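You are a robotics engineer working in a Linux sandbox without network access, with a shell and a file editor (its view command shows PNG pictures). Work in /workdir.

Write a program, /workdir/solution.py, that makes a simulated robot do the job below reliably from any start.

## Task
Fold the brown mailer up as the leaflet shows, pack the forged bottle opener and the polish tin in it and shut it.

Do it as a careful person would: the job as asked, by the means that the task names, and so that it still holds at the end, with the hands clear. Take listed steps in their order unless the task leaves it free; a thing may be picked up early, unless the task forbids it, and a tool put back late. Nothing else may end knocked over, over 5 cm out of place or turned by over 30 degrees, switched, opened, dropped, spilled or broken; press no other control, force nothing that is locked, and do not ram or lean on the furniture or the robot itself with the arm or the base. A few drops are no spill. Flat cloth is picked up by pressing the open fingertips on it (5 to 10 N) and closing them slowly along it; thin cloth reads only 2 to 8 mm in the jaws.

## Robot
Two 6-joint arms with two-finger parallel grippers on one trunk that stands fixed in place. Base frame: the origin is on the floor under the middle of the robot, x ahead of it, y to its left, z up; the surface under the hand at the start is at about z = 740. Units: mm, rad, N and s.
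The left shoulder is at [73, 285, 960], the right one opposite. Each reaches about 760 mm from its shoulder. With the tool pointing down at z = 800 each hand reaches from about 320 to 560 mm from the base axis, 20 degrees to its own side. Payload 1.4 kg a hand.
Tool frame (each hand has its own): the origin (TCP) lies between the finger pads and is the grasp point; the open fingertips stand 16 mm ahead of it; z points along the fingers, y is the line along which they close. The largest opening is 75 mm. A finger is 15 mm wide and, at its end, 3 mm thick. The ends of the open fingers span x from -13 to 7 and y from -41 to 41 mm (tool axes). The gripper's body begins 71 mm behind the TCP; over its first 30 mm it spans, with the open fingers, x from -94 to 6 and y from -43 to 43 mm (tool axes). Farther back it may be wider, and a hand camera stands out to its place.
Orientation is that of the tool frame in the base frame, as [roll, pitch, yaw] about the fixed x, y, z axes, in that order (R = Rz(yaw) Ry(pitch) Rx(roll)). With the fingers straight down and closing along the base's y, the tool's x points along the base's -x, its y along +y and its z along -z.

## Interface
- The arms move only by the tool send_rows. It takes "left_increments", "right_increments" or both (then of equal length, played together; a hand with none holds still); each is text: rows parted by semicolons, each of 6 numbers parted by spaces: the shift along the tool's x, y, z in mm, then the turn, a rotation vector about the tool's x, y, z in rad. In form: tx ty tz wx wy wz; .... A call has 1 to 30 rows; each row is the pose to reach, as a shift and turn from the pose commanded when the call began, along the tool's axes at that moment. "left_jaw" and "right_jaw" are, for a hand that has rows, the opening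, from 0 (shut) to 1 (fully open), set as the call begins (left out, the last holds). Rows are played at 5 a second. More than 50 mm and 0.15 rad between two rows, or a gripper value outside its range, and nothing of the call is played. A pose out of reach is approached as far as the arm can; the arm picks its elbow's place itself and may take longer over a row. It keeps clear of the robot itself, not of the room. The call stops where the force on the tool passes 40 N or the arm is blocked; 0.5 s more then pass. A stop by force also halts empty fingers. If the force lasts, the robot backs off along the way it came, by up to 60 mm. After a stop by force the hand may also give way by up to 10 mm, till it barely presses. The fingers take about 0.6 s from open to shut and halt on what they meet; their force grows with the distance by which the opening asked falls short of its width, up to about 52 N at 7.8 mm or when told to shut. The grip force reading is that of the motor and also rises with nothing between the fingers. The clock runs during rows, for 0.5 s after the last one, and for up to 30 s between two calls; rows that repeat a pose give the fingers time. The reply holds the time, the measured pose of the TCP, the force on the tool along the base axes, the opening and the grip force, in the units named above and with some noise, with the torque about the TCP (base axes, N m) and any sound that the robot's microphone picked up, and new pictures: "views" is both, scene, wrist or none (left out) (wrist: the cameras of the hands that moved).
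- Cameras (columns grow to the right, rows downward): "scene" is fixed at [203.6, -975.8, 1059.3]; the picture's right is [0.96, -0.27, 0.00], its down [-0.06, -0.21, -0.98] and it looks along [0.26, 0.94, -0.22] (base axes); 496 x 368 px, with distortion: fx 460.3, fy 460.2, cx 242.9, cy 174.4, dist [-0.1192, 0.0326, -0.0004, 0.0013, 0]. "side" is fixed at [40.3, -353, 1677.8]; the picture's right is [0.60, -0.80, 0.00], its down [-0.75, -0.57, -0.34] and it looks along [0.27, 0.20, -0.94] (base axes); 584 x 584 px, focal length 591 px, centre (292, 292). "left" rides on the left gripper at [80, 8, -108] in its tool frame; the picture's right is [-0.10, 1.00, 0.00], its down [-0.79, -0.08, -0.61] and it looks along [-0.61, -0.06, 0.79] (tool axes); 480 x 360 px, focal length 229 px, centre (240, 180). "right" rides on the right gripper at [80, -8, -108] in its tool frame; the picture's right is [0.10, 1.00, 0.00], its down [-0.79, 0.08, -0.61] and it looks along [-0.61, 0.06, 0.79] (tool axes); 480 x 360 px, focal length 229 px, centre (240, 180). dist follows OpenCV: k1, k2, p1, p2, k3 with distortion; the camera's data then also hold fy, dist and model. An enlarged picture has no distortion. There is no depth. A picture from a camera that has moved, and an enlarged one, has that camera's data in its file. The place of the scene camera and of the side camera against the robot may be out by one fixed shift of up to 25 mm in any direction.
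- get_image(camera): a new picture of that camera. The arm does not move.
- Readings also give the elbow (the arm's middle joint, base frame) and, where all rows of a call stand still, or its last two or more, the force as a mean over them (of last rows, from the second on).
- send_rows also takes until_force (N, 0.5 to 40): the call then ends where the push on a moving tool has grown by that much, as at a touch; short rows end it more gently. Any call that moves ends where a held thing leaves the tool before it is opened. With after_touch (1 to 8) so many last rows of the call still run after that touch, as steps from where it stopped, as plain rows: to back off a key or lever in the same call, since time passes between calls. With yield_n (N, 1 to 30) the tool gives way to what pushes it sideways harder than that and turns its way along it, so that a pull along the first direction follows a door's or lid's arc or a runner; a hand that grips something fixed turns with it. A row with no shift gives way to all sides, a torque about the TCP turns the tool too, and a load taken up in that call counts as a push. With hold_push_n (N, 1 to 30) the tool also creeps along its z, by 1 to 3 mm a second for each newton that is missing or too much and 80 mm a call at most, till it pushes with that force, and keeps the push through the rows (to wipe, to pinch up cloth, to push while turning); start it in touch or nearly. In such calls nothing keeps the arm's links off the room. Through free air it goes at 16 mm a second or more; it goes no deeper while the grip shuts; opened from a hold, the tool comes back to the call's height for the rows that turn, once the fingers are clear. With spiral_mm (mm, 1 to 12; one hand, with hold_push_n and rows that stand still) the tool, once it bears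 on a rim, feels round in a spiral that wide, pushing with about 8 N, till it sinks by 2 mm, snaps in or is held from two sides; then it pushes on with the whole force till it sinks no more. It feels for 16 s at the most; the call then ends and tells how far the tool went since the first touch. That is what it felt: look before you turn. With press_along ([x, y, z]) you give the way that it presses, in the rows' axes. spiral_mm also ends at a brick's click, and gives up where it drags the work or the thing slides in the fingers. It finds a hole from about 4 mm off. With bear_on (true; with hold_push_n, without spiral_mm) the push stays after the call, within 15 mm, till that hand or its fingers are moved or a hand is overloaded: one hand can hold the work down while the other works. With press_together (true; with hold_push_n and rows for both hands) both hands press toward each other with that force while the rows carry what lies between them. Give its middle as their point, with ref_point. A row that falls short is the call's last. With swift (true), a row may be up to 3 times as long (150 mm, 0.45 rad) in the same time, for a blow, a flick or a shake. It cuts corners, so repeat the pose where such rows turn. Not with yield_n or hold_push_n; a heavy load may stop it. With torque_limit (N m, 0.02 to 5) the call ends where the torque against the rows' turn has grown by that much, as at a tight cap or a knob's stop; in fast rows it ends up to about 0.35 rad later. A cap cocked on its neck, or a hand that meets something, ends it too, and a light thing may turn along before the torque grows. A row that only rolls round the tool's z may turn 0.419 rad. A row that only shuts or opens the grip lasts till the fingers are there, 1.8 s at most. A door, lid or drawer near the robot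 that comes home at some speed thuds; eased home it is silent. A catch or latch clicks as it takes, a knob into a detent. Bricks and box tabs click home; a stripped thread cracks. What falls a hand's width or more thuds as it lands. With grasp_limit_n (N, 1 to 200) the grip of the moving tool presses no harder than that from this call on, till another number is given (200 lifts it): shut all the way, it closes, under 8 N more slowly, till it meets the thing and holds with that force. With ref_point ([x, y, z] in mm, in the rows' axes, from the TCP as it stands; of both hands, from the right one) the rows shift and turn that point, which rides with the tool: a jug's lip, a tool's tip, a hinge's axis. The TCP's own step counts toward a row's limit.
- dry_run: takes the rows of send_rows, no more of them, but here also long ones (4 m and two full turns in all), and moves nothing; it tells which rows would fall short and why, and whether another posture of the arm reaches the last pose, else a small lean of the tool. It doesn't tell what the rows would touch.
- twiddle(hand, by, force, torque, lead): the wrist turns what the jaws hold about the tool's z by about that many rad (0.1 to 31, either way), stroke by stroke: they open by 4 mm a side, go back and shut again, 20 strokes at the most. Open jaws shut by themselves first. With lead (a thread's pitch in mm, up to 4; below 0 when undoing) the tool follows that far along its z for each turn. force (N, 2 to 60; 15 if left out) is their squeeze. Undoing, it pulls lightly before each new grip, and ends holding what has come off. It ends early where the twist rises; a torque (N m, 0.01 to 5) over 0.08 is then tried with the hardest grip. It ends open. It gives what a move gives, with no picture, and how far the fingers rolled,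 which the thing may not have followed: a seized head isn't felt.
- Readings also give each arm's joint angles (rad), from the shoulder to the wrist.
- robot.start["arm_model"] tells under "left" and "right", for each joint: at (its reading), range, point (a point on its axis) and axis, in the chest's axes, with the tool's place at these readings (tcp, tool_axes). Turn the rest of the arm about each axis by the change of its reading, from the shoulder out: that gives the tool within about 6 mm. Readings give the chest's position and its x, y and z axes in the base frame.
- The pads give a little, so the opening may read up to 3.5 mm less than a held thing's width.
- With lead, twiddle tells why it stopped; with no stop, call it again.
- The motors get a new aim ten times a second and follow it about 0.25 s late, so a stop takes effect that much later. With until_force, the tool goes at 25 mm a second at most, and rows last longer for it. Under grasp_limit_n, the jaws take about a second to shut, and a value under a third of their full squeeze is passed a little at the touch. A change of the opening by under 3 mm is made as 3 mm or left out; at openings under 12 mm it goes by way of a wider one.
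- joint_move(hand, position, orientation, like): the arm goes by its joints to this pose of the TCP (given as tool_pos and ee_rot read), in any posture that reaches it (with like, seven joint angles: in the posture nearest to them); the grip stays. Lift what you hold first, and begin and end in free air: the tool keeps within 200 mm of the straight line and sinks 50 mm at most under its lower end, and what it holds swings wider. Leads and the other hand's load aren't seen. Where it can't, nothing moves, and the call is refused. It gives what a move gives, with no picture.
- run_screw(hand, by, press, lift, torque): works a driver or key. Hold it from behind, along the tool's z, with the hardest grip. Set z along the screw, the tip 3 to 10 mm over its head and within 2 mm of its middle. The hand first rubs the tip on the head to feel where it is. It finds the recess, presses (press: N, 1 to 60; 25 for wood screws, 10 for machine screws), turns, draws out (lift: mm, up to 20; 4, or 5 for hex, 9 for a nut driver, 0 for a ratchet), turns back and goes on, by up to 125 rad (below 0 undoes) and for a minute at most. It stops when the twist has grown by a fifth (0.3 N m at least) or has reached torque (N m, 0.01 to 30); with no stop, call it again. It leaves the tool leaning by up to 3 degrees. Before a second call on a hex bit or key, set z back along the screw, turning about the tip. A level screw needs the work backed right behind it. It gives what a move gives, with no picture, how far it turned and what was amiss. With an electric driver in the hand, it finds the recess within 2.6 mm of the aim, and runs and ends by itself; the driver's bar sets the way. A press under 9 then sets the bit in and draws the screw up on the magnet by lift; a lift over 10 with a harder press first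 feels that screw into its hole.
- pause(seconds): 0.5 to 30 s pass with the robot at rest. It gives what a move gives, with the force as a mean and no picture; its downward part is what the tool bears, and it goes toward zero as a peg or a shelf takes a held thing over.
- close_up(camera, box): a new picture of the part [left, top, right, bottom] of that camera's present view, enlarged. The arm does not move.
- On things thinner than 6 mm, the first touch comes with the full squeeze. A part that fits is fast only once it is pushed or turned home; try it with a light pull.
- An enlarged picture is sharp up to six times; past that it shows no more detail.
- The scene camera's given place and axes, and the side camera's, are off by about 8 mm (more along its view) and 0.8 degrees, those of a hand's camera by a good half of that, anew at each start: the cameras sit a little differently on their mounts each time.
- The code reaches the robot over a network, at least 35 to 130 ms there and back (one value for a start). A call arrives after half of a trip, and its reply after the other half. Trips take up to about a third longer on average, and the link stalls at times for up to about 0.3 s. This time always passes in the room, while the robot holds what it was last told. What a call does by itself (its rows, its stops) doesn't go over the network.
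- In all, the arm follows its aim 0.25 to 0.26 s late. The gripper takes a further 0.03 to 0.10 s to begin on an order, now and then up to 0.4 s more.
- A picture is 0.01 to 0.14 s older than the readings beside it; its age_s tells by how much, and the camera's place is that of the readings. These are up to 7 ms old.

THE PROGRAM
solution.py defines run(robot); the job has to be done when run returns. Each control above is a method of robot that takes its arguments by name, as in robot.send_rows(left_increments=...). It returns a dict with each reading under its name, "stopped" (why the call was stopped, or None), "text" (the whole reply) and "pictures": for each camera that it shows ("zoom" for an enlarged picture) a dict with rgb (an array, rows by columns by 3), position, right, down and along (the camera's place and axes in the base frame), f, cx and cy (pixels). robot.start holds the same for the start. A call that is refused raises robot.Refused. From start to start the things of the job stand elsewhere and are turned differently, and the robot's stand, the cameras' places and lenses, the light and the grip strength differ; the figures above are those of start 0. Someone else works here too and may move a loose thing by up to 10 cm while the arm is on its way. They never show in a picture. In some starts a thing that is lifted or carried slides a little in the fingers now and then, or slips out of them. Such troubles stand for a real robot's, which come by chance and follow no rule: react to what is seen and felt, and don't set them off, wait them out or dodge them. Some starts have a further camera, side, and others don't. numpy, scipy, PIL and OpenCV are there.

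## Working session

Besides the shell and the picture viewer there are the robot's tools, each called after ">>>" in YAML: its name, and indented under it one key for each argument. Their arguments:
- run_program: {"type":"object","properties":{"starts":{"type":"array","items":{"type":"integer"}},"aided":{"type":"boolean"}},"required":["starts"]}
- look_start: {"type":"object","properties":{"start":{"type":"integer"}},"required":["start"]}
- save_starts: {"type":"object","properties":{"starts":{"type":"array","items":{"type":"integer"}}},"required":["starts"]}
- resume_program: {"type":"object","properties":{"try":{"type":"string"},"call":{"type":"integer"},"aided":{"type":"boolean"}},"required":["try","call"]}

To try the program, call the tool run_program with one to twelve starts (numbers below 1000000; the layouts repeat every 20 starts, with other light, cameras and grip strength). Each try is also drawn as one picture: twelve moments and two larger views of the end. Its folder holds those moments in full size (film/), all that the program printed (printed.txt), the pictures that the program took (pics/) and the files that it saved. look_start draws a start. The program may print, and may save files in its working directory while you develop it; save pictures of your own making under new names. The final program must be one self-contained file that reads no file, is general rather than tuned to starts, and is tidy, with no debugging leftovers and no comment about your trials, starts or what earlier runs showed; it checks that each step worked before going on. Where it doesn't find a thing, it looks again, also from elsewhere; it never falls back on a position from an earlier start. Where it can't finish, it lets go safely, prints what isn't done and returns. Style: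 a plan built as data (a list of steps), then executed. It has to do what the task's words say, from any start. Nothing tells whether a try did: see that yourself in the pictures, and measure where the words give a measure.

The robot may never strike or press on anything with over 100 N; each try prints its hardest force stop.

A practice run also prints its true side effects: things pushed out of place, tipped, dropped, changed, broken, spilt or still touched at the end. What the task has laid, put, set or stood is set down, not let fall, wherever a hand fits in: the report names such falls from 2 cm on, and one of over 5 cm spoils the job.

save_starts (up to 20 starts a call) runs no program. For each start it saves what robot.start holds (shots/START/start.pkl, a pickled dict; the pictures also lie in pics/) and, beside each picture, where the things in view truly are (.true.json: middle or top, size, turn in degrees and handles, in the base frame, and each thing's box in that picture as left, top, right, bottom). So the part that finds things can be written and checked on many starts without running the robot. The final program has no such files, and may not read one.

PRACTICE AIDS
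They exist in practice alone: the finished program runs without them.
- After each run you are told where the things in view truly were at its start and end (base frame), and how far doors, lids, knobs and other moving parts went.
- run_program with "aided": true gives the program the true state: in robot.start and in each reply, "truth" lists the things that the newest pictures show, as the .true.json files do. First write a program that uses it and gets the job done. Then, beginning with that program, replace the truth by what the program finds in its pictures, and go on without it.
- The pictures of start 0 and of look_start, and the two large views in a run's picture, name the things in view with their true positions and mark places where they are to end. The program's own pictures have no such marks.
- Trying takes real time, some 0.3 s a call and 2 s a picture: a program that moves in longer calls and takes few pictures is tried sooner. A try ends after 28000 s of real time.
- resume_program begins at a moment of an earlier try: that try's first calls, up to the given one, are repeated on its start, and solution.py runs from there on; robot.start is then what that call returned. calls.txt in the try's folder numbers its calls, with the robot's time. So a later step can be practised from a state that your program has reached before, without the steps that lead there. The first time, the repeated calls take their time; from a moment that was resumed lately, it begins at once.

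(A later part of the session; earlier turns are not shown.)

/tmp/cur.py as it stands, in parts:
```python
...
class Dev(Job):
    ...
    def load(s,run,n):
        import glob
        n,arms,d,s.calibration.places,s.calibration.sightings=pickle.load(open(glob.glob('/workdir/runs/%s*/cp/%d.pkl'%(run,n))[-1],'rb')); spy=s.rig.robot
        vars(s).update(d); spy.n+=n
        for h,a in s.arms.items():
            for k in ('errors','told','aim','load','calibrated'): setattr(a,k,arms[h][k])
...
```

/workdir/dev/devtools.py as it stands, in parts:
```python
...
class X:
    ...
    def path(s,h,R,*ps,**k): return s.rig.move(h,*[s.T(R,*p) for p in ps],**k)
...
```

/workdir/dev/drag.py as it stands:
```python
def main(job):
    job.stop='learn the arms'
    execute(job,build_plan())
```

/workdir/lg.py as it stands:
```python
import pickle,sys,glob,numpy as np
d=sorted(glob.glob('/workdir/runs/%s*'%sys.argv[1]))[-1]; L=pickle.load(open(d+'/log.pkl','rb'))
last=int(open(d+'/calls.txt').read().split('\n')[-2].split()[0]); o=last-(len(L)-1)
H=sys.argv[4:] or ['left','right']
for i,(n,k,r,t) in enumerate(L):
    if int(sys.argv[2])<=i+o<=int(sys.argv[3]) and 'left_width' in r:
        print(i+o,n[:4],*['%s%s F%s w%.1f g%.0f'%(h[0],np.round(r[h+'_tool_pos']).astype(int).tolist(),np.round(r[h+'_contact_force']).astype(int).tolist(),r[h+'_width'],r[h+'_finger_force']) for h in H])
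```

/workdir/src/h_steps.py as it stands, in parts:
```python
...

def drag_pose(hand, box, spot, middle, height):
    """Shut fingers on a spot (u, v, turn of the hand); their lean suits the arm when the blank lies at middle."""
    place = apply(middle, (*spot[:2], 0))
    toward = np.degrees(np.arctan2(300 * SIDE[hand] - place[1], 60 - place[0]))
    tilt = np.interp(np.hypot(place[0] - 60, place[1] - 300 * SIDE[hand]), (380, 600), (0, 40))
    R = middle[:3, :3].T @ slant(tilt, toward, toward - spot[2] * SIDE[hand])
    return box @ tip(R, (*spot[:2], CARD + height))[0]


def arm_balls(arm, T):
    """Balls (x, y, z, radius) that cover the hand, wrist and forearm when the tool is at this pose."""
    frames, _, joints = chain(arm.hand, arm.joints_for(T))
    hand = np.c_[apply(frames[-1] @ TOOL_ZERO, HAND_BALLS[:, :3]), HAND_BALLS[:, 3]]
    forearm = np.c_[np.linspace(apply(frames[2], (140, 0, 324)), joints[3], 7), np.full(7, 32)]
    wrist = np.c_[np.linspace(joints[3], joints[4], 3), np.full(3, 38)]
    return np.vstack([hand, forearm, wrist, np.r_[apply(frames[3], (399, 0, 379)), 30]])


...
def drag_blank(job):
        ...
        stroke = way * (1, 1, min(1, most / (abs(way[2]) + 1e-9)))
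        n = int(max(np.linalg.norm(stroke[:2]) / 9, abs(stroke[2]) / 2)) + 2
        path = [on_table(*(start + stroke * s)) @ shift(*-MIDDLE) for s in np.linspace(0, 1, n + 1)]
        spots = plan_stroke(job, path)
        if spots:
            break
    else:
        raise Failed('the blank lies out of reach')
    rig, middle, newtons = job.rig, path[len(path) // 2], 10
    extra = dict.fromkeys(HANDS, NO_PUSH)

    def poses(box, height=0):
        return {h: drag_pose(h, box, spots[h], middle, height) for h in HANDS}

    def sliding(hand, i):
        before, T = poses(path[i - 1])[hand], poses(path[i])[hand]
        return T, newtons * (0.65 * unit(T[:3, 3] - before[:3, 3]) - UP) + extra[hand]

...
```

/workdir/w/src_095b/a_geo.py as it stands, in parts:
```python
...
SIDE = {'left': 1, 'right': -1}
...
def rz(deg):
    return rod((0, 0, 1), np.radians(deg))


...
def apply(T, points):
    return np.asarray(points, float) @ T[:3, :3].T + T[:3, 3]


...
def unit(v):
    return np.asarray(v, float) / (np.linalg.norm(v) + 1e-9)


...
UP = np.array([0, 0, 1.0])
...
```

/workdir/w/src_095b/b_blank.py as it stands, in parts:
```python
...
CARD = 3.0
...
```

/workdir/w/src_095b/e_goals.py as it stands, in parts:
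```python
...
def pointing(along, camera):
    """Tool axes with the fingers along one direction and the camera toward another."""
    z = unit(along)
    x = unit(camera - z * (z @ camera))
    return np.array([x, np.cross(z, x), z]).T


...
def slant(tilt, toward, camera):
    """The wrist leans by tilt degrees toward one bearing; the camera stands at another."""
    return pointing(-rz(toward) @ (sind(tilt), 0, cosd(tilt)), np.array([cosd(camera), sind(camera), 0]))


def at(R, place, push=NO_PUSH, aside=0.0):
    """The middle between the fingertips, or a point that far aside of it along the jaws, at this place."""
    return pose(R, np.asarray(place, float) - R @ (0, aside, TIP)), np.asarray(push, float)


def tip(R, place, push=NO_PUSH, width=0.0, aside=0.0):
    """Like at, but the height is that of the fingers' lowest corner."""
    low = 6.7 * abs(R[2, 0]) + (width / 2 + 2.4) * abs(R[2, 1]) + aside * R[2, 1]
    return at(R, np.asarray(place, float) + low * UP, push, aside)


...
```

```bash
cd /workdir; for s in 37 40 55; do echo "-- $s"; grep -E "lag|!!|bring_home #" runs/097_start$s/say.txt | cut -c1-110 | sed -E 's/\. +/ /g;s/  +/ /g'; done; python3 lg.py 097_start37 15 19; for n in $(grep -E '!!' runs/097_start40/say.txt | awk '{print $2}'); do python3 lg.py 097_start40 $((n-3)) $n; echo; done
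```

```text
-- 37
 lag [ 5 6 1 -2 -4 -12.] [-1 2 -2 1 -5 -7.]
 !! 18 stopped in row 4 (right hand): the force on the tool passed its limit at 40 N (the reading []
OK bring_home #0 n=27 t=59 0.92 [307 17 -93.] err [-0 -0.6 0 ]
-- 40
 lag [ 0 -0 -3 -3 7 -8.] [ 4 -2 1 4 5 -11.]
 !! 45 stopped in row 5 (left hand): the force on the tool passed its limit at 40 N (the readings []
NOT bring_home #0 n=54 t=113 0.80 [ 268 -99 -112.] err [-0.9 0.3 0.2] Rfront ear -37/0
 lag [ 3 -0 -1 -2 6 -9.] [ 5 -1 1 4 5 -12.]
 lag [ 1 -0 -1 -2 6 -10.] [ -2 -4 2 4 4 -12.]
 !! 62 stopped in row 4 (left hand): the force on the tool passed its limit at 40 N (the readings []
NOT bring_home #1 n=71 t=144 0.87 [ 283 -48 -100.] err [-0.3 -0.4 -0.1]
 lag [-4 7 -2 -4 7 -8.] [ 5 0 1 5 5 -9.]
 !! 78 stopped in row 4 (left hand): the force on the tool passed its limit at 40 N (the readings []
NOT bring_home #2 n=87 t=173 0.87 [287 -24 -96.] err [ 0.1 -0.7 -0.1]
 lag [ -1 4 -1 -4 7 -11.] [10 4 1 6 6 -9.]
 lag [ 1 1 -1 -4 6 -10.] [ 0 -3 1 7 5 -12.]
 lag [ 1 1 -1 -4 7 -10.] [ 0 -2 1 6 5 -11.]
 lag [ 1 1 -2 -4 7 -9.] [ -1 -3 1 6 4 -11.]
OK bring_home #3 n=98 t=191 0.87 [290 -3 -91.] err [ 0.5 -0.5 0.1]
-- 55
 lag [-8 3 -1 -8 3 -8.] [-2 1 -1 6 2 -9.]
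 lag [-5 3 -1 -8 3 -9.] [ -0 -2 0 6 2 -11.]
 lag [-1 2 -1 -9 3 -9.] [ -2 -6 0 5 2 -11.]
 lag [ -5 3 -1 -10 3 -10.] [ 1 -4 0 5 2 -11.]
 lag [ -3 3 -1 -10 3 -8.] [ 4 -4 1 6 1 -11.]
 lag [ -2 3 -1 -10 3 -10.] [ 3 -5 0 6 1 -11.]
 lag [ -2 3 -1 -11 4 -9.] [ 2 -5 0 6 -0 -11.]
OK bring_home #0 n=25 t=54 0.87 [307 11 -93.] err [ 0.9 1.2 -0.3]
15 send l[332, 217, 761] F[0, -1, 5] w0.0 g38 r[294, -141, 760] F[0, -1, 0] w0.0 g39
16 send l[332, 216, 760] F[2, 0, 9] w0.0 g39 r[293, -140, 759] F[0, -2, 8] w0.0 g40
17 send l[315, 189, 760] F[4, 2, 10] w0.0 g39 r[302, -170, 759] F[-4, 4, 10] w0.0 g39
18 send l[310, 182, 761] F[0, -1, 1] w0.0 g39 r[305, -177, 759] F[-1, -2, 2] w0.0 g0
19 send l[309, 182, 760] F[1, 0, 3] w0.0 g39 r[305, -177, 759] F[-1, 0, 2] w0.0 g0
42 send l[348, -9, 762] F[0, 2, 6] w0.0 g40 r[357, -325, 759] F[-1, 0, 10] w0.0 g40
43 send l[347, -8, 760] F[0, -1, 13] w0.0 g40 r[357, -326, 758] F[0, 1, 10] w0.0 g40
44 send l[336, 34, 759] F[1, -8, 19] w0.0 g40 r[378, -285, 758] F[-5, -4, 9] w0.0 g40
45 send l[334, 58, 761] F[1, -3, 6] w0.3 g1 r[395, -256, 760] F[4, 0, -1] w0.0 g40

59 send l[335, 54, 761] F[3, -3, 10] w0.0 g37 r[300, -239, 759] F[-1, 0, 15] w0.0 g40
60 send l[321, 91, 759] F[2, -7, 14] w0.0 g37 r[319, -208, 759] F[-4, -5, 10] w0.0 g40
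61 send l[314, 114, 759] F[1, -6, 14] w0.0 g38 r[338, -183, 760] F[0, 0, 9] w0.0 g40
62 send l[314, 125, 761] F[2, -2, 8] w0.0 g0 r[345, -171, 761] F[2, 1, 1] w0.0 g40

75 send l[321, 117, 761] F[1, -2, 6] w0.0 g40 r[256, -228, 759] F[-1, 0, 8] w0.0 g37
76 send l[320, 117, 760] F[2, -3, 16] w0.0 g40 r[256, -228, 759] F[0, 0, 13] w0.0 g37
77 send l[310, 137, 758] F[3, -10, 21] w0.0 g40 r[271, -210, 759] F[-5, -4, 11] w0.0 g37
78 send l[309, 147, 761] F[-2, 0, 10] w0.3 g2 r[278, -201, 760] F[1, 1, 0] w0.0 g37
```

```bash
cd /workdir; python3 - <<'E'
p='src/h_steps.py'; s=open(p).read()
a=s.index("def drag_pose("); b=s.index("def arm_balls")
s=s[:a]+'''def drag_pose(hand, box, spot, path, height):
    """Shut fingers on a spot (u, v, turn of the hand). They lean as suits the arm's reach, and so that they trail."""
    middle = path[len(path) // 2]
    first, place, last = (apply(T, (*spot[:2], 0)) for T in (path[0], middle, path[-1]))
    inward, ahead = (60, 300 * SIDE[hand], place[2]) - place, unit(last - first)
    leaning = np.tan(np.radians(np.interp(np.linalg.norm(inward), (380, 600), (0, 40)))) * unit(inward)
    leaning += np.clip(0.3 - leaning @ ahead, 0, 0.3) * ahead
    R = middle[:3, :3].T @ pointing(-UP - leaning, rz(-spot[2] * SIDE[hand]) @ unit(inward))
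    return box @ tip(R, (*spot[:2], CARD + height))[0]


'''+s[b:]
s=s.replace("spot, middle, ","spot, path, ").replace("spots[h], middle, height","spots[h], path, height")
s=s.replace("    rig, middle, newtons = job.rig, path[len(path) // 2], 10\n","    rig, newtons = job.rig, 10\n")
s=s.replace("newtons * (0.65 * unit","newtons * (0.55 * unit")
open(p,'w').write(s)
E
grep -n "slant\|drag_pose" src/*.py | cut -c1-170; ./mk.sh dev/drag.py;  python3 w/t7.py "[(s,0) for s in range(20)]" | sed 's/opener.*tin[^(]*//' | cut -c1-200
```

```text
src/e_goals.py:20:def slant(tilt, toward, camera):
src/h_steps.py:11:def drag_pose(hand, box, spot, path, height):
src/h_steps.py:45:                    and all(off_plate(drag_pose(hand, box, spot, path, 0)) for box in path)
src/h_steps.py:46:                    and all(arm.joints_for(drag_pose(hand, box, spot, path, h)) is not None
src/h_steps.py:54:        if apart(pair) > 150 and all(arms_gap(job, [drag_pose(h, box, spot, path, 60) for h, spot in zip(HANDS, pair)]) > 30
src/h_steps.py:100:        return {h: drag_pose(h, box, spots[h], path, height) for h in HANDS}
0 0 (-183, 0, 50), (120, 78, 50)] 8s
1 0 (-183, 0, 50), (183, 0, 50)] 3s
2 0 (-183, 0, 50), (183, 0, 50)] 2s
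3 0 (-183, 0, 50), (183, 0, 50)] 2s
4 0 (-183, 0, 50), (183, 0, 50)] 10s
5 0 (-183, 0, 50), (183, 0, 50)] 2s
6 0 (104, 175, 50), (-120, -78, 50)] [(55, 240, 50), (-55, -80, 50)] [(-104, 175, 50), (120, -78, 50)] [(-120, 78, 50), (183, 0, 50)] 14s
7 0 (-183, 0, 50), (183, 0, 50)] 10s
8 0 (-183, 0, 50), (183, 0, 50)] 13s
9 0 (-183, 0, 50), (183, 0, 50)] 2s
10 0 (-120, 78, 50), (183, 0, 50)] 8s
11 0 (104, 175, 50), (-120, -78, 50)] [(-55, 240, 50), (55, -80, 50)] [(-104, 175, 50), (183, 0, 50)] [(-183, 0, 50), (183, 0, 50)] 11s
12 0 (-183, 0, 50), (183, 0, 50)] 9s
13 0 (-183, 0, 50), (183, 0, 50)] 8s
14 0 (-183, 0, 50), (183, 0, 50)] 1s
15 0 (-183, 0, 50), (183, 0, 50)] 1s
16 0 (-183, 0, 50), (183, 0, 50)] 5s
17 0 (-183, 0, 50), (183, 0, 50)] 1s
18 0 (-183, 0, 50), (183, 0, 50)] 1s
19 0 (-183, 0, 50), (120, 78, 50)] 1s
```

```bash
cd /workdir; python3 - <<'E'
p='src/e_goals.py'; s=open(p).read()
a=s.index("def slant("); b=s.index("def at(")
open(p,'w').write(s[:a]+s[b:])
E
./mk.sh dev/drag.py
```

```text
(no output)
```

>>> run_program:
  starts: [40,37,51,56,46,8]
  aided: true

```text
start 40: the program ran to its end; ended at 127 s after 63 calls; force stops 0; side effects: none; picture: runs/098_start40/film.png
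truly, at the start (base frame, mm): brown mailer middle [262.0, -146.0, 741.0], turned -121.0 degrees; forged bottle opener middle [541.0, -354.0, 750.0], turned -134.0 degrees; brown mailer inside top [266.0, -148.0, 743.0], turned -121.0 degrees; polish tin middle [397.0, 161.0, 750.0], turned -173.0 degrees; brown mailer left front ear middle [254.0, -2.0, 741.0], turned to -0.0 degrees (shut 90.0, open 0.0); brown mailer left wall top middle [342.0, -13.0, 741.0], turned to 0.0 degrees (shut 90.0, open 0.0); brown mailer left inner wall middle [357.0, 12.0, 741.0], turned to 0.0 degrees (shut 90.0, open 0.0); brown mailer left outer wall middle [326.0, -39.0, 741.0], turned to -0.0 degrees (shut 90.0, open 0.0); brown mailer front wall middle [191.0, -104.0, 741.0], turned to 0.0 degrees (shut 90.0, open 0.0); brown mailer left back ear middle [394.0, -85.0, 741.0], turned to 0.0 degrees (shut 90.0, open 0.0); brown mailer right back ear middle [271.0, -291.0, 741.0], turned to 0.0 degrees (shut 90.0, open 0.0); brown mailer right outer wall middle [198.0, -254.0, 741.0], turned to -0.0 degrees (shut 90.0, open 0.0); brown mailer right lid wing middle [351.0, -322.0, 741.0], turned to 0.0 degrees (shut 90.0, open 0.0); brown mailer right wall top middle [183.0, -279.0, 741.0], turned to 0.0 degrees (shut 90.0, open 0.0); brown mailer right inner wall middle [168.0, -304.0, 741.0], turned to 0.0 degrees (shut 90.0, open 0.0); brown mailer back wall middle [334.0, -189.0, 741.0], turned to -0.0 degrees (shut 90.0, open 0.0)
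truly, at the end (base frame, mm): brown mailer middle [294.0, -6.0, 742.0], turned -95.0 degrees; forged bottle opener middle [541.0, -354.0, 750.0], turned -134.0 degrees; brown mailer inside top [298.0, -6.0, 743.0], turned -95.0 degrees; polish tin middle [400.0, 373.0, 750.0], turned -173.0 degrees; brown mailer right inner wall middle [279.0, -190.0, 742.0], turned to 0.4 degrees (shut 90.0, open 0.0); brown mailer left inner wall middle [309.0, 178.0, 742.0], turned to 0.1 degrees (shut 90.0, open 0.0); brown mailer right wall top middle [282.0, -160.0, 742.0], turned to -0.4 degrees (shut 90.0, open 0.0); brown mailer left wall top middle [306.0, 148.0, 742.0], turned to -0.1 degrees (shut 90.0, open 0.0); brown mailer right outer wall middle [284.0, -131.0, 742.0], turned to 0.0 degrees (shut 90.0, open 0.0); brown mailer left front ear middle [222.0, 120.0, 742.0], turned to 0.0 degrees (shut 90.0, open 0.0); brown mailer right front ear middle [203.0, -119.0, 742.0], turned to 0.2 degrees (shut 90.0, open 0.0); brown mailer left outer wall middle [304.0, 119.0, 742.0], turned to 0.0 degrees (shut 90.0, open 0.0); brown mailer right back ear middle [366.0, -132.0, 742.0], turned to 0.1 degrees (shut 90.0, open 0.0); brown mailer left back ear middle [385.0, 107.0, 742.0], turned to 0.2 degrees (shut 90.0, open 0.0); brown mailer right lid wing middle [451.0, -125.0, 742.0], turned to 0.3 degrees (shut 90.0, open 0.0); brown mailer front wall middle [212.0, 1.0, 742.0], turned to 0.3 degrees (shut 90.0, open 0.0)
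truly, parts that move: brown mailer left front ear turns from 90 (shut) to 0 (open) degrees: -0 at the start, -0 to -0 on the way, 0 at the end; brown mailer left wall top turns from 90 (shut) to 0 (open) degrees: 0 at the start, -0.3 to 0 on the way, -0.1 at the end; brown mailer left inner wall turns from 90 (shut) to 0 (open) degrees: 0 at the start, 0 to 0.3 on the way, 0.1 at the end; brown mailer left outer wall turns from 90 (shut) to 0 (open) degrees: -0 at the start, -0.1 to -0 on the way, 0 at the end; brown mailer front wall turns from 90 (shut) to 0 (open) degrees: 0 at the start, 0 to 0.3 on the way, 0.3 at the end; brown mailer left back ear turns from 90 (shut) to 0 (open) degrees: 0 at the start, 0 to 0.2 on the way, 0.2 at the end; brown mailer right back ear turns from 90 (shut) to 0 (open) degrees: 0 at the start, -0.1 to 0.1 on the way, 0.1 at the end; brown mailer right outer wall turns from 90 (shut) to 0 (open) degrees: -0 at the start, -0.1 to 0.1 on the way, 0 at the end

start 37: the program ran to its end; ended at 52 s after 23 calls; force stops 0; side effects: none; picture: runs/098_start37/film.png
truly, at the start (base frame, mm): brown mailer middle [316.0, 44.0, 741.0], turned -97.0 degrees; forged bottle opener middle [301.0, -338.0, 750.0], turned 132.0 degrees; brown mailer inside top [320.0, 44.0, 743.0], turned -97.0 degrees; polish tin middle [479.0, 299.0, 750.0], turned -37.0 degrees; brown mailer right wall top middle [297.0, -110.0, 741.0], turned to 0.0 degrees (shut 90.0, open 0.0); brown mailer right outer wall middle [301.0, -80.0, 741.0], turned to -0.0 degrees (shut 90.0, open 0.0); brown mailer left outer wall middle [331.0, 168.0, 741.0], turned to -0.0 degrees (shut 90.0, open 0.0); brown mailer right inner wall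 middle [294.0, -139.0, 741.0], turned to 0.0 degrees (shut 90.0, open 0.0); brown mailer right back ear middle [383.0, -85.0, 741.0], turned to 0.0 degrees (shut 90.0, open 0.0); brown mailer left wall top middle [335.0, 198.0, 741.0], turned to 0.0 degrees (shut 90.0, open 0.0); brown mailer left front ear middle [250.0, 173.0, 741.0], turned to -0.0 degrees (shut 90.0, open 0.0); brown mailer left back ear middle [412.0, 153.0, 741.0], turned to 0.0 degrees (shut 90.0, open 0.0); brown mailer right front ear middle [220.0, -65.0, 741.0], turned to -0.0 degrees (shut 90.0, open 0.0); brown mailer left inner wall middle [339.0, 227.0, 741.0], turned to 0.0 degrees (shut 90.0, open 0.0); brown mailer front wall middle [234.0, 54.0, 741.0], turned to 0.0 degrees (shut 90.0, open 0.0); brown mailer back wall middle [399.0, 34.0, 741.0], turned to -0.0 degrees (shut 90.0, open 0.0)
truly, at the end (base frame, mm): brown mailer middle [310.0, 12.0, 742.0], turned -92.0 degrees; forged bottle opener middle [301.0, -338.0, 750.0], turned 132.0 degrees; brown mailer inside top [314.0, 12.0, 743.0], turned -92.0 degrees; polish tin middle [479.0, 299.0, 750.0], turned -37.0 degrees; brown mailer left inner wall middle [316.0, 196.0, 742.0], turned to 0.3 degrees (shut 90.0, open 0.0); brown mailer right inner wall middle [305.0, -172.0, 742.0], turned to 0.0 degrees (shut 90.0, open 0.0); brown mailer left wall top middle [315.0, 167.0, 742.0], turned to -0.2 degrees (shut 90.0, open 0.0); brown mailer left front ear middle [232.0, 134.0, 742.0], turned to 0.0 degrees (shut 90.0, open 0.0); brown mailer right wall top middle [306.0, -143.0, 742.0], turned to -0.0 degrees (shut 90.0, open 0.0); brown mailer left outer wall middle [314.0, 137.0, 742.0], turned to -0.0 degrees (shut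 90.0, open 0.0); brown mailer right front ear middle [225.0, -105.0, 742.0], turned to 0.1 degrees (shut 90.0, open 0.0); brown mailer right outer wall middle [307.0, -113.0, 742.0], turned to -0.0 degrees (shut 90.0, open 0.0); brown mailer left back ear middle [396.0, 129.0, 742.0], turned to 0.0 degrees (shut 90.0, open 0.0); brown mailer right back ear middle [388.0, -110.0, 742.0], turned to 0.2 degrees (shut 90.0, open 0.0); brown mailer front wall middle [228.0, 15.0, 742.0], turned to 0.1 degrees (shut 90.0, open 0.0); brown mailer left lid wing middle [479.0, 113.0, 742.0], turned to 0.0 degrees (shut 90.0, open 0.0)
truly, parts that move: brown mailer right wall top turns from 90 (shut) to 0 (open) degrees: 0 at the start, -0.1 to 0 on the way, -0 at the end; brown mailer right outer wall turns from 90 (shut) to 0 (open) degrees: -0 at the start, -0 to -0 on the way, -0 at the end; brown mailer left outer wall turns from 90 (shut) to 0 (open) degrees: -0 at the start, -0 to -0 on the way, -0 at the end; brown mailer right inner wall turns from 90 (shut) to 0 (open) degrees: 0 at the start, 0 to 0.1 on the way, 0 at the end; brown mailer right back ear turns from 90 (shut) to 0 (open) degrees: 0 at the start, 0 to 0.2 on the way, 0.2 at the end; brown mailer left wall top turns from 90 (shut) to 0 (open) degrees: 0 at the start, -0.3 to 0 on the way, -0.2 at the end; brown mailer left front ear turns from 90 (shut) to 0 (open) degrees: -0 at the start, -0 to -0 on the way, 0 at the end; brown mailer left back ear turns from 90 (shut) to 0 (open) degrees: 0 at the start, 0 to 0 on the way, 0 at the end

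start 51: the program ran to its end; ended at 232 s after 128 calls; force stops 0; side effects: none; picture: runs/098_start51/film.png
truly, at the start (base frame, mm): brown mailer middle [401.0, 85.0, 741.0], turned 75.0 degrees; forged bottle opener middle [366.0, -226.0, 750.0], turned 132.0 degrees; brown mailer inside top [397.0, 86.0, 743.0], turned 75.0 degrees; polish tin middle [342.0, 327.0, 750.0], turned 123.0 degrees; brown mailer left back ear middle [291.0, -10.0, 741.0], turned to 0.0 degrees (shut 90.0, open 0.0); brown mailer left lid wing middle [213.0, 25.0, 741.0], turned to 0.0 degrees (shut 90.0, open 0.0); brown mailer left wall top middle [361.0, -64.0, 741.0], turned to 0.0 degrees (shut 90.0, open 0.0); brown mailer left outer wall middle [369.0, -36.0, 741.0], turned to -0.0 degrees (shut 90.0, open 0.0); brown mailer left inner wall middle [354.0, -93.0, 741.0], turned to 0.0 degrees (shut 90.0, open 0.0); brown mailer back wall middle [320.0, 107.0, 741.0], turned to -0.0 degrees (shut 90.0, open 0.0); brown mailer lid middle [242.0, 127.0, 741.0], turned to -0.0 degrees (shut 90.0, open 0.0); brown mailer left front ear middle [449.0, -51.0, 741.0], turned to -0.0 degrees (shut 90.0, open 0.0); brown mailer right back ear middle [352.0, 222.0, 741.0], turned to 0.0 degrees (shut 90.0, open 0.0); brown mailer right lid wing middle [268.0, 230.0, 741.0], turned to 0.0 degrees (shut 90.0, open 0.0); brown mailer tuck flap middle [167.0, 147.0, 741.0], turned to -0.0 degrees (shut 90.0, open 0.0); brown mailer right outer wall middle [433.0, 206.0, 741.0], turned to -0.0 degrees (shut 90.0, open 0.0)
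truly, at the end (base frame, mm): brown mailer middle [293.0, -2.0, 742.0], turned -89.0 degrees; forged bottle opener middle [382.0, -373.0, 750.0], turned 134.0 degrees; brown mailer inside top [297.0, -2.0, 743.0], turned -89.0 degrees; polish tin middle [380.0, 374.0, 750.0], turned 123.0 degrees; brown mailer left inner wall middle [288.0, 182.0, 742.0], turned to 0.1 degrees (shut 90.0, open 0.0); brown mailer right inner wall middle [297.0, -186.0, 741.0], turned to 0.3 degrees (shut 90.0, open 0.0); brown mailer left wall top middle [289.0, 153.0, 742.0], turned to -0.1 degrees (shut 90.0, open 0.0); brown mailer right wall top middle [296.0, -157.0, 742.0], turned to -0.3 degrees (shut 90.0, open 0.0); brown mailer right front ear middle [214.0, -123.0, 742.0], turned to 0.1 degrees (shut 90.0, open 0.0); brown mailer left front ear middle [208.0, 116.0, 742.0], turned to 0.4 degrees (shut 90.0, open 0.0); brown mailer right outer wall middle [296.0, -127.0, 742.0], turned to 0.0 degrees (shut 90.0, open 0.0); brown mailer left outer wall middle [290.0, 123.0, 742.0], turned to 0.0 degrees (shut 90.0, open 0.0); brown mailer left back ear middle [371.0, 120.0, 742.0], turned to 0.1 degrees (shut 90.0, open 0.0); brown mailer right back ear middle [377.0, -119.0, 742.0], turned to 0.4 degrees (shut 90.0, open 0.0); brown mailer front wall middle [210.0, -4.0, 742.0], turned to 0.3 degrees (shut 90.0, open 0.0); brown mailer left lid wing middle [456.0, 108.0, 742.0], turned to 0.1 degrees (shut 90.0, open 0.0)
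truly, parts that move: brown mailer left back ear turns from 90 (shut) to 0 (open) degrees: 0 at the start, -0.1 to 0.3 on the way, 0.1 at the end; brown mailer left lid wing turns from 90 (shut) to 0 (open) degrees: 0 at the start, -0.1 to 0.3 on the way, 0.1 at the end; brown mailer left wall top turns from 90 (shut) to 0 (open) degrees: 0 at the start, -0.1 to 0 on the way, -0.1 at the end; brown mailer left outer wall turns from 90 (shut) to 0 (open) degrees: -0 at the start, -0 to 0.2 on the way, 0 at the end; brown mailer left inner wall turns from 90 (shut) to 0 (open) degrees: 0 at the start, 0 to 0.2 on the way, 0.1 at the end; brown mailer back wall turns from 90 (shut) to 0 (open) degrees: -0 at the start, -0.1 to -0 on the way, -0 at the end; brown mailer lid turns from 90 (shut) to 0 (open) degrees: -0 at the start, -0 to 0.1 on the way, 0 at the end; brown mailer left front ear turns from 90 (shut) to 0 (open) degrees: -0 at the start, -0.2 to 0.4 on the way, 0.4 at the end

start 56: the program ran to its end; ended at 89 s after 44 calls; force stops 0; side effects: none; picture: runs/098_start56/film.png
truly, at the start (base frame, mm): brown mailer middle [290.0, -8.0, 741.0], turned -96.0 degrees; forged bottle opener middle [375.0, -376.0, 750.0], turned -163.0 degrees; brown mailer inside top [294.0, -8.0, 743.0], turned -96.0 degrees; polish tin middle [353.0, 273.0, 750.0], turned -117.0 degrees; brown mailer right back ear middle [360.0, -135.0, 741.0], turned to 0.0 degrees (shut 90.0, open 0.0); brown mailer right wall top middle [275.0, -162.0, 741.0], turned to 0.0 degrees (shut 90.0, open 0.0); brown mailer right inner wall middle [272.0, -191.0, 741.0], turned to 0.0 degrees (shut 90.0, open 0.0); brown mailer right outer wall middle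 [278.0, -132.0, 741.0], turned to -0.0 degrees (shut 90.0, open 0.0); brown mailer right lid wing middle [445.0, -130.0, 741.0], turned to 0.0 degrees (shut 90.0, open 0.0); brown mailer left outer wall middle [303.0, 116.0, 741.0], turned to -0.0 degrees (shut 90.0, open 0.0); brown mailer left front ear middle [221.0, 119.0, 741.0], turned to -0.0 degrees (shut 90.0, open 0.0); brown mailer left wall top middle [305.0, 146.0, 741.0], turned to 0.0 degrees (shut 90.0, open 0.0); brown mailer front wall middle [208.0, 0.0, 741.0], turned to 0.0 degrees (shut 90.0, open 0.0); brown mailer left inner wall middle [308.0, 175.0, 741.0], turned to 0.0 degrees (shut 90.0, open 0.0); brown mailer left back ear middle [383.0, 103.0, 741.0], turned to 0.0 degrees (shut 90.0, open 0.0); brown mailer right front ear middle [197.0, -119.0, 741.0], turned to -0.0 degrees (shut 90.0, open 0.0)
truly, at the end (base frame, mm): brown mailer middle [305.0, -3.0, 742.0], turned -91.0 degrees; forged bottle opener middle [375.0, -376.0, 750.0], turned -163.0 degrees; brown mailer inside top [309.0, -3.0, 743.0], turned -91.0 degrees; polish tin middle [388.0, 374.0, 750.0], turned -118.0 degrees; brown mailer right inner wall middle [301.0, -187.0, 742.0], turned to 0.2 degrees (shut 90.0, open 0.0); brown mailer left inner wall middle [309.0, 182.0, 742.0], turned to 0.2 degrees (shut 90.0, open 0.0); brown mailer right wall top middle [302.0, -157.0, 742.0], turned to -0.2 degrees (shut 90.0, open 0.0); brown mailer left wall top middle [308.0, 152.0, 742.0], turned to -0.2 degrees (shut 90.0, open 0.0); brown mailer right front ear middle [221.0, -121.0, 742.0], turned to 0.0 degrees (shut 90.0, open 0.0); brown mailer right outer wall middle [303.0, -128.0, 742.0], turned to 0.0 degrees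 (shut 90.0, open 0.0); brown mailer left front ear middle [226.0, 119.0, 742.0], turned to 0.0 degrees (shut 90.0, open 0.0); brown mailer left outer wall middle [308.0, 122.0, 742.0], turned to 0.0 degrees (shut 90.0, open 0.0); brown mailer right back ear middle [384.0, -124.0, 742.0], turned to 0.0 degrees (shut 90.0, open 0.0); brown mailer left back ear middle [389.0, 115.0, 742.0], turned to 0.0 degrees (shut 90.0, open 0.0); brown mailer front wall middle [222.0, -1.0, 742.0], turned to 0.1 degrees (shut 90.0, open 0.0); brown mailer right lid wing middle [469.0, -112.0, 742.0], turned to 0.0 degrees (shut 90.0, open 0.0)
truly, parts that move: brown mailer right back ear turns from 90 (shut) to 0 (open) degrees: 0 at the start, 0 to 0 on the way, 0 at the end; brown mailer right wall top turns from 90 (shut) to 0 (open) degrees: 0 at the start, -0.2 to 0 on the way, -0.2 at the end; brown mailer right inner wall turns from 90 (shut) to 0 (open) degrees: 0 at the start, 0 to 0.3 on the way, 0.2 at the end; brown mailer right outer wall turns from 90 (shut) to 0 (open) degrees: -0 at the start, -0 to -0 on the way, 0 at the end; brown mailer right lid wing turns from 90 (shut) to 0 (open) degrees: 0 at the start, 0 to 0 on the way, 0 at the end; brown mailer left outer wall turns from 90 (shut) to 0 (open) degrees: -0 at the start, -0 to -0 on the way, 0 at the end; brown mailer left front ear turns from 90 (shut) to 0 (open) degrees: -0 at the start, -0 to -0 on the way, 0 at the end; brown mailer left wall top turns from 90 (shut) to 0 (open) degrees: 0 at the start, -0.3 to 0 on the way, -0.2 at the end

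start 46: the program ran to its end; ended at 209 s after 115 calls; force stops 0; side effects: none; picture: runs/098_start46/film.png
truly, at the start (base frame, mm): brown mailer middle [508.0, 122.0, 741.0], turned 79.0 degrees; forged bottle opener middle [523.0, -261.0, 750.0], turned -133.0 degrees; brown mailer inside top [505.0, 123.0, 743.0], turned 79.0 degrees; polish tin middle [617.0, 430.0, 750.0], turned -136.0 degrees; brown mailer right lid wing middle [366.0, 258.0, 741.0], turned to 0.0 degrees (shut 90.0, open 0.0); brown mailer tuck flap middle [271.0, 169.0, 741.0], turned to -0.0 degrees (shut 90.0, open 0.0); brown mailer right back ear middle [451.0, 255.0, 741.0], turned to 0.0 degrees (shut 90.0, open 0.0)
truly, at the end (base frame, mm): brown mailer middle [305.0, -15.0, 742.0], turned -87.0 degrees; forged bottle opener middle [384.0, -380.0, 750.0], turned -135.0 degrees; brown mailer inside top [309.0, -15.0, 743.0], turned -87.0 degrees; polish tin middle [391.0, 425.0, 750.0], turned -136.0 degrees; brown mailer left inner wall middle [295.0, 169.0, 742.0], turned to -0.0 degrees (shut 90.0, open 0.0); brown mailer right inner wall middle [316.0, -199.0, 742.0], turned to 0.3 degrees (shut 90.0, open 0.0); brown mailer left wall top middle [296.0, 140.0, 742.0], turned to 0.6 degrees (shut 90.0, open 0.0); brown mailer right wall top middle [314.0, -170.0, 742.0], turned to -0.3 degrees (shut 90.0, open 0.0); brown mailer right front ear middle [231.0, -139.0, 742.0], turned to 0.1 degrees (shut 90.0, open 0.0); brown mailer right outer wall middle [313.0, -140.0, 742.0], turned to -0.0 degrees (shut 90.0, open 0.0); brown mailer left outer wall middle [298.0, 110.0, 742.0], turned to 0.1 degrees (shut 90.0, open 0.0); brown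 mailer left front ear middle [217.0, 100.0, 742.0], turned to 0.1 degrees (shut 90.0, open 0.0); brown mailer left back ear middle [380.0, 109.0, 742.0], turned to 0.0 degrees (shut 90.0, open 0.0); brown mailer right back ear middle [394.0, -130.0, 742.0], turned to 0.3 degrees (shut 90.0, open 0.0); brown mailer front wall middle [223.0, -20.0, 742.0], turned to 0.2 degrees (shut 90.0, open 0.0); brown mailer left lid wing middle [465.0, 101.0, 742.0], turned to 0.1 degrees (shut 90.0, open 0.0)
truly, parts that move: brown mailer right lid wing turns from 90 (shut) to 0 (open) degrees: 0 at the start, -0.1 to 0 on the way, -0 at the end; brown mailer tuck flap turns from 90 (shut) to 0 (open) degrees: -0 at the start, -0 to 0.5 on the way, 0.5 at the end; brown mailer right back ear turns from 90 (shut) to 0 (open) degrees: 0 at the start, 0 to 0.3 on the way, 0.3 at the end; brown mailer lid turns from 90 (shut) to 0 (open) degrees: -0 at the start, -0 to 0.1 on the way, 0 at the end; brown mailer back wall turns from 90 (shut) to 0 (open) degrees: -0 at the start, -0.1 to -0 on the way, -0 at the end; brown mailer left lid wing turns from 90 (shut) to 0 (open) degrees: 0 at the start, -0.1 to 0.4 on the way, 0.1 at the end; brown mailer right outer wall turns from 90 (shut) to 0 (open) degrees: -0 at the start, -0 to 0.1 on the way, -0 at the end; brown mailer left back ear turns from 90 (shut) to 0 (open) degrees: 0 at the start, -0.1 to 0.3 on the way, 0 at the end

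start 8: the program ran to its end; ended at 159 s after 80 calls; force stops 0; side effects: none; picture: runs/098_start8/film.png
truly, at the start (base frame, mm): brown mailer middle [374.0, 99.0, 741.0], turned -58.0 degrees; forged bottle opener middle [540.0, -219.0, 750.0], turned 145.0 degrees; brown mailer inside top [378.0, 101.0, 743.0], turned -58.0 degrees; polish tin middle [710.0, 210.0, 750.0], turned 165.0 degrees; brown mailer left outer wall middle [307.0, 204.0, 741.0], turned to -0.0 degrees (shut 90.0, open 0.0); brown mailer left wall top middle [291.0, 229.0, 741.0], turned to 0.0 degrees (shut 90.0, open 0.0); brown mailer left back ear middle [379.0, 243.0, 741.0], turned to 0.0 degrees (shut 90.0, open 0.0); brown mailer left inner wall middle [276.0, 254.0, 741.0], turned to 0.0 degrees (shut 90.0, open 0.0); brown mailer left front ear middle [241.0, 156.0, 741.0], turned to -0.0 degrees (shut 90.0, open 0.0); brown mailer back wall middle [445.0, 143.0, 741.0], turned to -0.0 degrees (shut 90.0, open 0.0); brown mailer left lid wing middle [457.0, 277.0, 741.0], turned to 0.0 degrees (shut 90.0, open 0.0); brown mailer front wall middle [305.0, 54.0, 741.0], turned to 0.0 degrees (shut 90.0, open 0.0); brown mailer lid middle [513.0, 187.0, 741.0], turned to -0.0 degrees (shut 90.0, open 0.0); brown mailer right outer wall middle [441.0, -7.0, 741.0], turned to -0.0 degrees (shut 90.0, open 0.0); brown mailer right back ear middle [507.0, 41.0, 741.0], turned to 0.0 degrees (shut 90.0, open 0.0); brown mailer tuck flap middle [579.0, 228.0, 741.0], turned to -0.0 degrees (shut 90.0, open 0.0)
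truly, at the end (base frame, mm): brown mailer middle [314.0, 1.0, 742.0], turned -88.0 degrees; forged bottle opener middle [390.0, -372.0, 750.0], turned 149.0 degrees; brown mailer inside top [318.0, 1.0, 743.0], turned -88.0 degrees; polish tin middle [380.0, 420.0, 750.0], turned -154.0 degrees; brown mailer left inner wall middle [308.0, 185.0, 742.0], turned to 0.3 degrees (shut 90.0, open 0.0); brown mailer right inner wall middle [320.0, -183.0, 742.0], turned to 0.1 degrees (shut 90.0, open 0.0); brown mailer left wall top middle [309.0, 155.0, 742.0], turned to -0.3 degrees (shut 90.0, open 0.0); brown mailer right wall top middle [319.0, -154.0, 742.0], turned to -0.2 degrees (shut 90.0, open 0.0); brown mailer right front ear middle [236.0, -122.0, 742.0], turned to 0.2 degrees (shut 90.0, open 0.0); brown mailer left front ear middle [228.0, 118.0, 742.0], turned to 0.1 degrees (shut 90.0, open 0.0); brown mailer left outer wall middle [310.0, 126.0, 742.0], turned to 0.0 degrees (shut 90.0, open 0.0); brown mailer right outer wall middle [318.0, -124.0, 742.0], turned to 0.0 degrees (shut 90.0, open 0.0); brown mailer left back ear middle [391.0, 123.0, 742.0], turned to 0.1 degrees (shut 90.0, open 0.0); brown mailer right back ear middle [399.0, -116.0, 742.0], turned to 0.0 degrees (shut 90.0, open 0.0); brown mailer front wall middle [231.0, -2.0, 742.0], turned to 0.0 degrees (shut 90.0, open 0.0); brown mailer left lid wing middle [476.0, 112.0, 742.0], turned to 0.0 degrees (shut 90.0, open 0.0)
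truly, parts that move: brown mailer left outer wall turns from 90 (shut) to 0 (open) degrees: -0 at the start, -0 to -0 on the way, 0 at the end; brown mailer left wall top turns from 90 (shut) to 0 (open) degrees: 0 at the start, -0.3 to 0 on the way, -0.3 at the end; brown mailer left back ear turns from 90 (shut) to 0 (open) degrees: 0 at the start, 0 to 0.1 on the way, 0.1 at the end; brown mailer left inner wall turns from 90 (shut) to 0 (open) degrees: 0 at the start, 0 to 0.3 on the way, 0.3 at the end; brown mailer left front ear turns from 90 (shut) to 0 (open) degrees: -0 at the start, -0 to 0.1 on the way, 0.1 at the end; brown mailer back wall turns from 90 (shut) to 0 (open) degrees: -0 at the start, -0 to -0 on the way, -0 at the end; brown mailer left lid wing turns from 90 (shut) to 0 (open) degrees: 0 at the start, 0 to 0 on the way, 0 at the end; brown mailer front wall turns from 90 (shut) to 0 (open) degrees: 0 at the start, 0 to 0 on the way, 0 at the end
```

```bash
cd /workdir; for s in 40 51 8; do echo "-- $s"; grep -E "lag|!!|bring_home #|TROU" runs/098_start$s/say.txt | cut -c1-100 | sed -E 's/\. +/ /g;s/  +/ /g;s/^ lag//' | tr '\n' ';' | cut -c1-900; echo; done; python3 lg.py 096_start43 394 405 left; grep -E "pack t|locate t" runs/096_start43/say.txt | cut -c1-250; cat runs/096_start43/printed.txt | tail -5
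```

```text
-- 40
 [-4 11 -1 -3 9 -6.] [ 2 -0 1 3 4 -13.]; [-8 12 -0 -7 12 -1.] [ -0 -1 1 3 5 -10.]; [-8 8 1 -7 12 -4.] [ -0 -1 1 3 4 -12.]; [-1 0 0 -7 10 -6.] [ -3 -2 1 2 4 -10.]; [-1 1 -0 -7 10 -5.] [ 0 2 2 2 4 -11.]; [ 2 -3 -2 -7 9 -7.] [ -1 3 3 2 6 -10.]; [ 2 -4 -2 -6 8 -10.] [-1 3 2 2 6 -9.]; [ 2 -4 -3 -5 7 -12.] [ -0 2 3 2 6 -10.];NOT bring_home #0 n=52 t=108 0.89 [283 -11 -97.] err [ 0.8 -0.4 0.1]; [-7 9 -1 -9 6 -1.] [ 4 0 1 6 1 -12.]; [-15 13 1 -16 8 10.] [ -2 -1 2 5 2 -11.]; [-13 14 2 -20 11 14.] [ -3 -2 1 5 1 -10.]; [ -8 11 2 -16 10 7.] [ -5 -3 1 4 0 -12.];OK bring_home #1 n=63 t=127 0.90 [286 -6 -94.] err [ 0.8 -0.4 0.1];

-- 51
 [ -1 1 -0 5 -1 -12.] [-13 -11 -0 -8 -8 -1.]; [ -1 4 0 5 -1 -11.] [-12 -7 0 -10 -8 -1.]; [ 1 2 0 5 -1 -10.] [-13 -8 0 -13 -9 1.]; [ 2 2 0 5 -1 -11.] [-13 -6 0 -13 -9 2.]; [ 2 1 0 5 -1 -10.] [-13 -4 0 -15 -8 5.]; [ 6 -1 1 6 -2 -10.] [-14 -5 1 -15 -7 4.]; [ -0 3 2 6 -1 -11.] [-10 -1 0 -14 -6 4.]; [-1 2 1 5 -1 -9.] [ -9 -1 0 -14 -6 2.]; [ -1 3 1 5 -0 -11.] [ -9 -1 0 -14 -6 2.];NOT bring_home #0 n=70 t=135 0.90 [410 -54 30.] err [1.5 0.2 0.1]; [ 1 2 -0 5 4 -10.] [-12 -10 0 -9 -6 -3.]; [ 1 1 -1 5 3 -8.] [-11 -5 -0 -11 -6 -2.]; [ 2 1 -0 6 3 -10.] [-13 -6 0 -14 -6 -1.]; [ 1 1 -1 6 2 -9.] [-12 -3 0 -15 -5 -1.]; [ 3 2 -0 7 2 -10.] [-11 1 -0 -15 -4 0.]; [ -4 1 -0 6 1 -10.] [-12 1 0 -15 -3 -2.]; [ 0 1 -0 6 1 -10.] [-12 2 0 -15 -2 0.]; [ 0 1 -0 6 1 -10.] [-12 2 0 -15 -2 -0.]; [-0 1 -1 6 1 -9.] [-10 2 0 -15 -2 -1.];NOT bring_home #1 n=86 t=162 0.90 [365 -77 -6.] err [ 1.3 0.1 -0.1]; [ 1 1 -0 5 4 -9.]

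-- 8
 [ -1 2 1 1 -4 -13.] [-8 -9 2 -8 -6 -4.]; [ 0 3 1 2 -3 -12.] [-5 -7 2 -9 -7 -4.]; [ -0 4 1 2 -2 -12.] [-4 -4 2 -9 -7 -4.]; [ -1 4 2 2 -1 -12.] [ -6 -5 3 -12 -8 -2.]; [ 2 3 1 3 -1 -11.] [ -5 -4 2 -12 -8 -1.]; [ 2 3 1 3 -1 -12.] [ -5 -4 2 -13 -8 -1.]; [ 2 3 1 3 -0 -11.] [ -5 -4 2 -13 -8 -1.];NOT bring_home #0 n=69 t=141 0.90 [322 6 -84.] err [0.2 0.7 0.1]; [ 3 2 2 2 -4 -12.] [ -7 -6 2 -10 -2 -2.]; [ 2 4 1 3 -3 -11.] [ -5 -4 2 -10 -2 -4.]; [ 2 3 2 3 -3 -12.] [ -3 -5 2 -11 -3 -3.]; [ 2 3 1 3 -2 -11.] [ -4 -5 2 -11 -4 -4.];OK bring_home #1 n=80 t=159 0.90 [312 -1 -88.] err [0.6 0.2 0 ];

394 send l[488, 220, 853] F[-4, 1, 0] w75.0 g0
395 send l[529, 218, 795] F[-7, 1, 0] w75.0 g0
396 send l[529, 220, 774] F[-1, -2, 14] w75.0 g0
397 send l[525, 221, 766] F[-4, -3, 29] w74.8 g0
398 send l[529, 220, 778] F[2, 0, 1] w75.0 g0
399 send l[529, 221, 776] F[2, 0, 4] w68.0 g0
400 send l[529, 222, 776] F[2, 0, 3] w58.0 g0
401 send l[530, 221, 776] F[3, -1, 0] w1.1 g0
402 paus l[529, 221, 776] F[2, 0, 0] w1.1 g0
403 send l[530, 221, 776] F[0, 0, 0] w1.1 g0
404 send l[530, 220, 776] F[-2, 0, 1] w10.9 g0
405 send l[530, 220, 776] F[-2, 0, 1] w10.9 g0
OK  locate t #0 n=11 t=30 tin [526. 222. -22.] true [527.0, 222.0, 750.0] 143.0 0
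  TROUBLE pack t 402 the tin is not in the hand ['pack:1422']
NOT pack t #0 n=409 t=841 0.77 [380. -12. -92.] err [-0.1  0.8 -0.2] Lrim 84/92 Linner 96/87 Rrim 84/92 Rinner 96/87
OK  locate t #0 n=411 t=845 tin [517. 255.  -7.] true [520.0, 254.0, 750.0] 141.0 0
NOT pack t #1 n=430 t=878 0.78 [379. -12. -92.] err [-0.4  0.4 -0.2] Lrim 84/92 Linner 96/87 Rrim 84/92 Rinner 96/87
OK  locate t #0 n=433 t=885
```

```bash
cd /workdir; python3 lg.py 098_start40 53 62; python3 lg.py 098_start51 57 69; python3 - <<'E'
import pickle,glob,numpy as np
np.set_printoptions(suppress=True,precision=2,linewidth=170)
L=pickle.load(open('/workdir/runs/098_start51/log.pkl','rb'))
for n in (59,60,63,66,68): r=L[n][2]; print(n,np.array(r['right_joint angles']),r['right_moment'],r['right_ee_rot'])
L=pickle.load(open('/workdir/runs/098_start40/log.pkl','rb'))
for n in (56,57,58,59,60,61): r=L[n][2]; print(n,np.array(r['left_joint angles']),r['left_moment'],r['left_ee_rot'])
E
```

```text
53 send l[310, 163, 830] F[-2, 1, 0] w0.0 g41 r[254, -238, 958] F[2, 0, 1] w74.8 g0
54 send l[311, 162, 830] F[0, 0, 0] w0.0 g40 r[270, -190, 822] F[-3, -2, 1] w0.0 g39
55 send l[312, 162, 776] F[-1, 2, 1] w0.0 g40 r[270, -192, 769] F[0, 0, 1] w0.0 g38
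56 send l[307, 164, 766] F[-2, 0, 15] w0.0 g40 r[272, -191, 760] F[1, 1, 10] w0.0 g38
57 send l[306, 164, 764] F[-5, 0, 28] w0.0 g40 r[273, -190, 759] F[5, 2, 15] w0.0 g39
58 send l[299, 166, 763] F[1, -3, 20] w0.0 g40 r[288, -185, 760] F[-6, -2, 7] w0.0 g38
59 send l[296, 169, 764] F[4, -6, 15] w0.0 g40 r[304, -180, 760] F[-5, -2, 6] w0.0 g39
60 send l[291, 171, 763] F[7, -7, 17] w0.0 g40 r[306, -179, 760] F[0, 1, 8] w0.0 g38
61 send l[288, 173, 763] F[6, -7, 15] w0.0 g40 r[306, -177, 760] F[-5, -2, 10] w0.0 g38
62 send l[294, 174, 828] F[2, -2, -2] w0.0 g40 r[297, -184, 821] F[1, 0, -1] w0.0 g38
57 send l[258, 233, 772] F[-1, 0, 1] w0.0 g45 r[443, -61, 767] F[-1, -1, 2] w0.0 g45
58 send l[262, 231, 761] F[0, 0, 6] w0.0 g45 r[439, -63, 757] F[-3, -2, 8] w0.0 g45
59 send l[263, 230, 760] F[4, -2, 15] w0.0 g45 r[438, -63, 755] F[-4, -1, 17] w0.0 g45
60 send l[287, 222, 760] F[-5, 2, 8] w0.0 g45 r[430, -85, 753] F[3, 6, 12] w0.0 g45
61 send l[311, 210, 760] F[-4, 2, 9] w0.0 g45 r[407, -115, 752] F[4, 7, 15] w0.0 g45
62 send l[333, 200, 760] F[-4, 2, 9] w0.0 g45 r[386, -138, 752] F[5, 7, 17] w0.0 g45
63 send l[356, 184, 760] F[-4, 3, 10] w0.0 g45 r[364, -160, 752] F[6, 7, 16] w0.0 g46
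64 send l[382, 167, 760] F[-2, 1, 9] w0.0 g44 r[344, -176, 752] F[7, 6, 17] w0.0 g45
65 send l[396, 154, 760] F[-5, 3, 8] w0.0 g45 r[328, -186, 753] F[6, 6, 16] w0.0 g45
66 send l[419, 135, 761] F[-2, 1, 9] w0.0 g44 r[309, -197, 754] F[4, 5, 18] w0.0 g45
67 send l[419, 135, 760] F[-1, -1, 10] w0.0 g44 r[308, -197, 754] F[5, 4, 17] w0.0 g46
68 send l[419, 135, 760] F[-2, 0, 10] w0.0 g44 r[308, -197, 754] F[5, 4, 17] w0.0 g46
69 send l[415, 138, 822] F[1, 1, -1] w0.0 g44 r[315, -191, 817] F[2, 1, -2] w0.0 g46
59 [ 0.58  0.82  0.    1.58  0.58  1.37 -1.2 ] [0.03, -0.12, 0.0] [-3.061, 0.241, -1.344]
60 [ 0.55  0.73  0.    1.76  0.41  1.39 -1.11] [0.15, -0.22, 0.04] [-3.012, 0.258, -1.45]
63 [ 0.49  0.51  0.    2.19  0.21  1.5  -0.76] [0.13, -0.27, 0.03] [-3.03, 0.218, -1.869]
66 [ 0.48  0.36  0.    2.44  0.11  1.6  -0.45] [0.14, -0.28, 0.11] [-3.012, 0.192, -2.201]
68 [ 0.48  0.36  0.    2.44  0.11  1.6  -0.45] [0.13, -0.34, 0.04] [-3.014, 0.19, -2.201]
56 [ 0.61  0.27  0.    2.54 -0.01  1.56 -0.87] [0.06, 0.23, 0.03] [2.885, 0.229, 1.625]
57 [ 0.61  0.28  0.    2.54 -0.01  1.55 -0.87] [0.17, 0.31, 0.06] [2.892, 0.225, 1.628]
58 [ 0.63  0.25  0.    2.6  -0.08  1.58 -0.79] [0.04, 0.07, -0.03] [2.864, 0.25, 1.685]
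59 [ 0.63  0.24  0.    2.62 -0.1   1.59 -0.74] [-0.06, -0.03, -0.08] [2.861, 0.269, 1.733]
60 [ 0.64  0.23  0.    2.63 -0.09  1.59 -0.73] [-0.08, -0.01, -0.02] [2.869, 0.26, 1.74]
61 [ 0.64  0.22  0.    2.63 -0.08  1.59 -0.73] [-0.09, -0.08, -0.08] [2.878, 0.251, 1.747]
```

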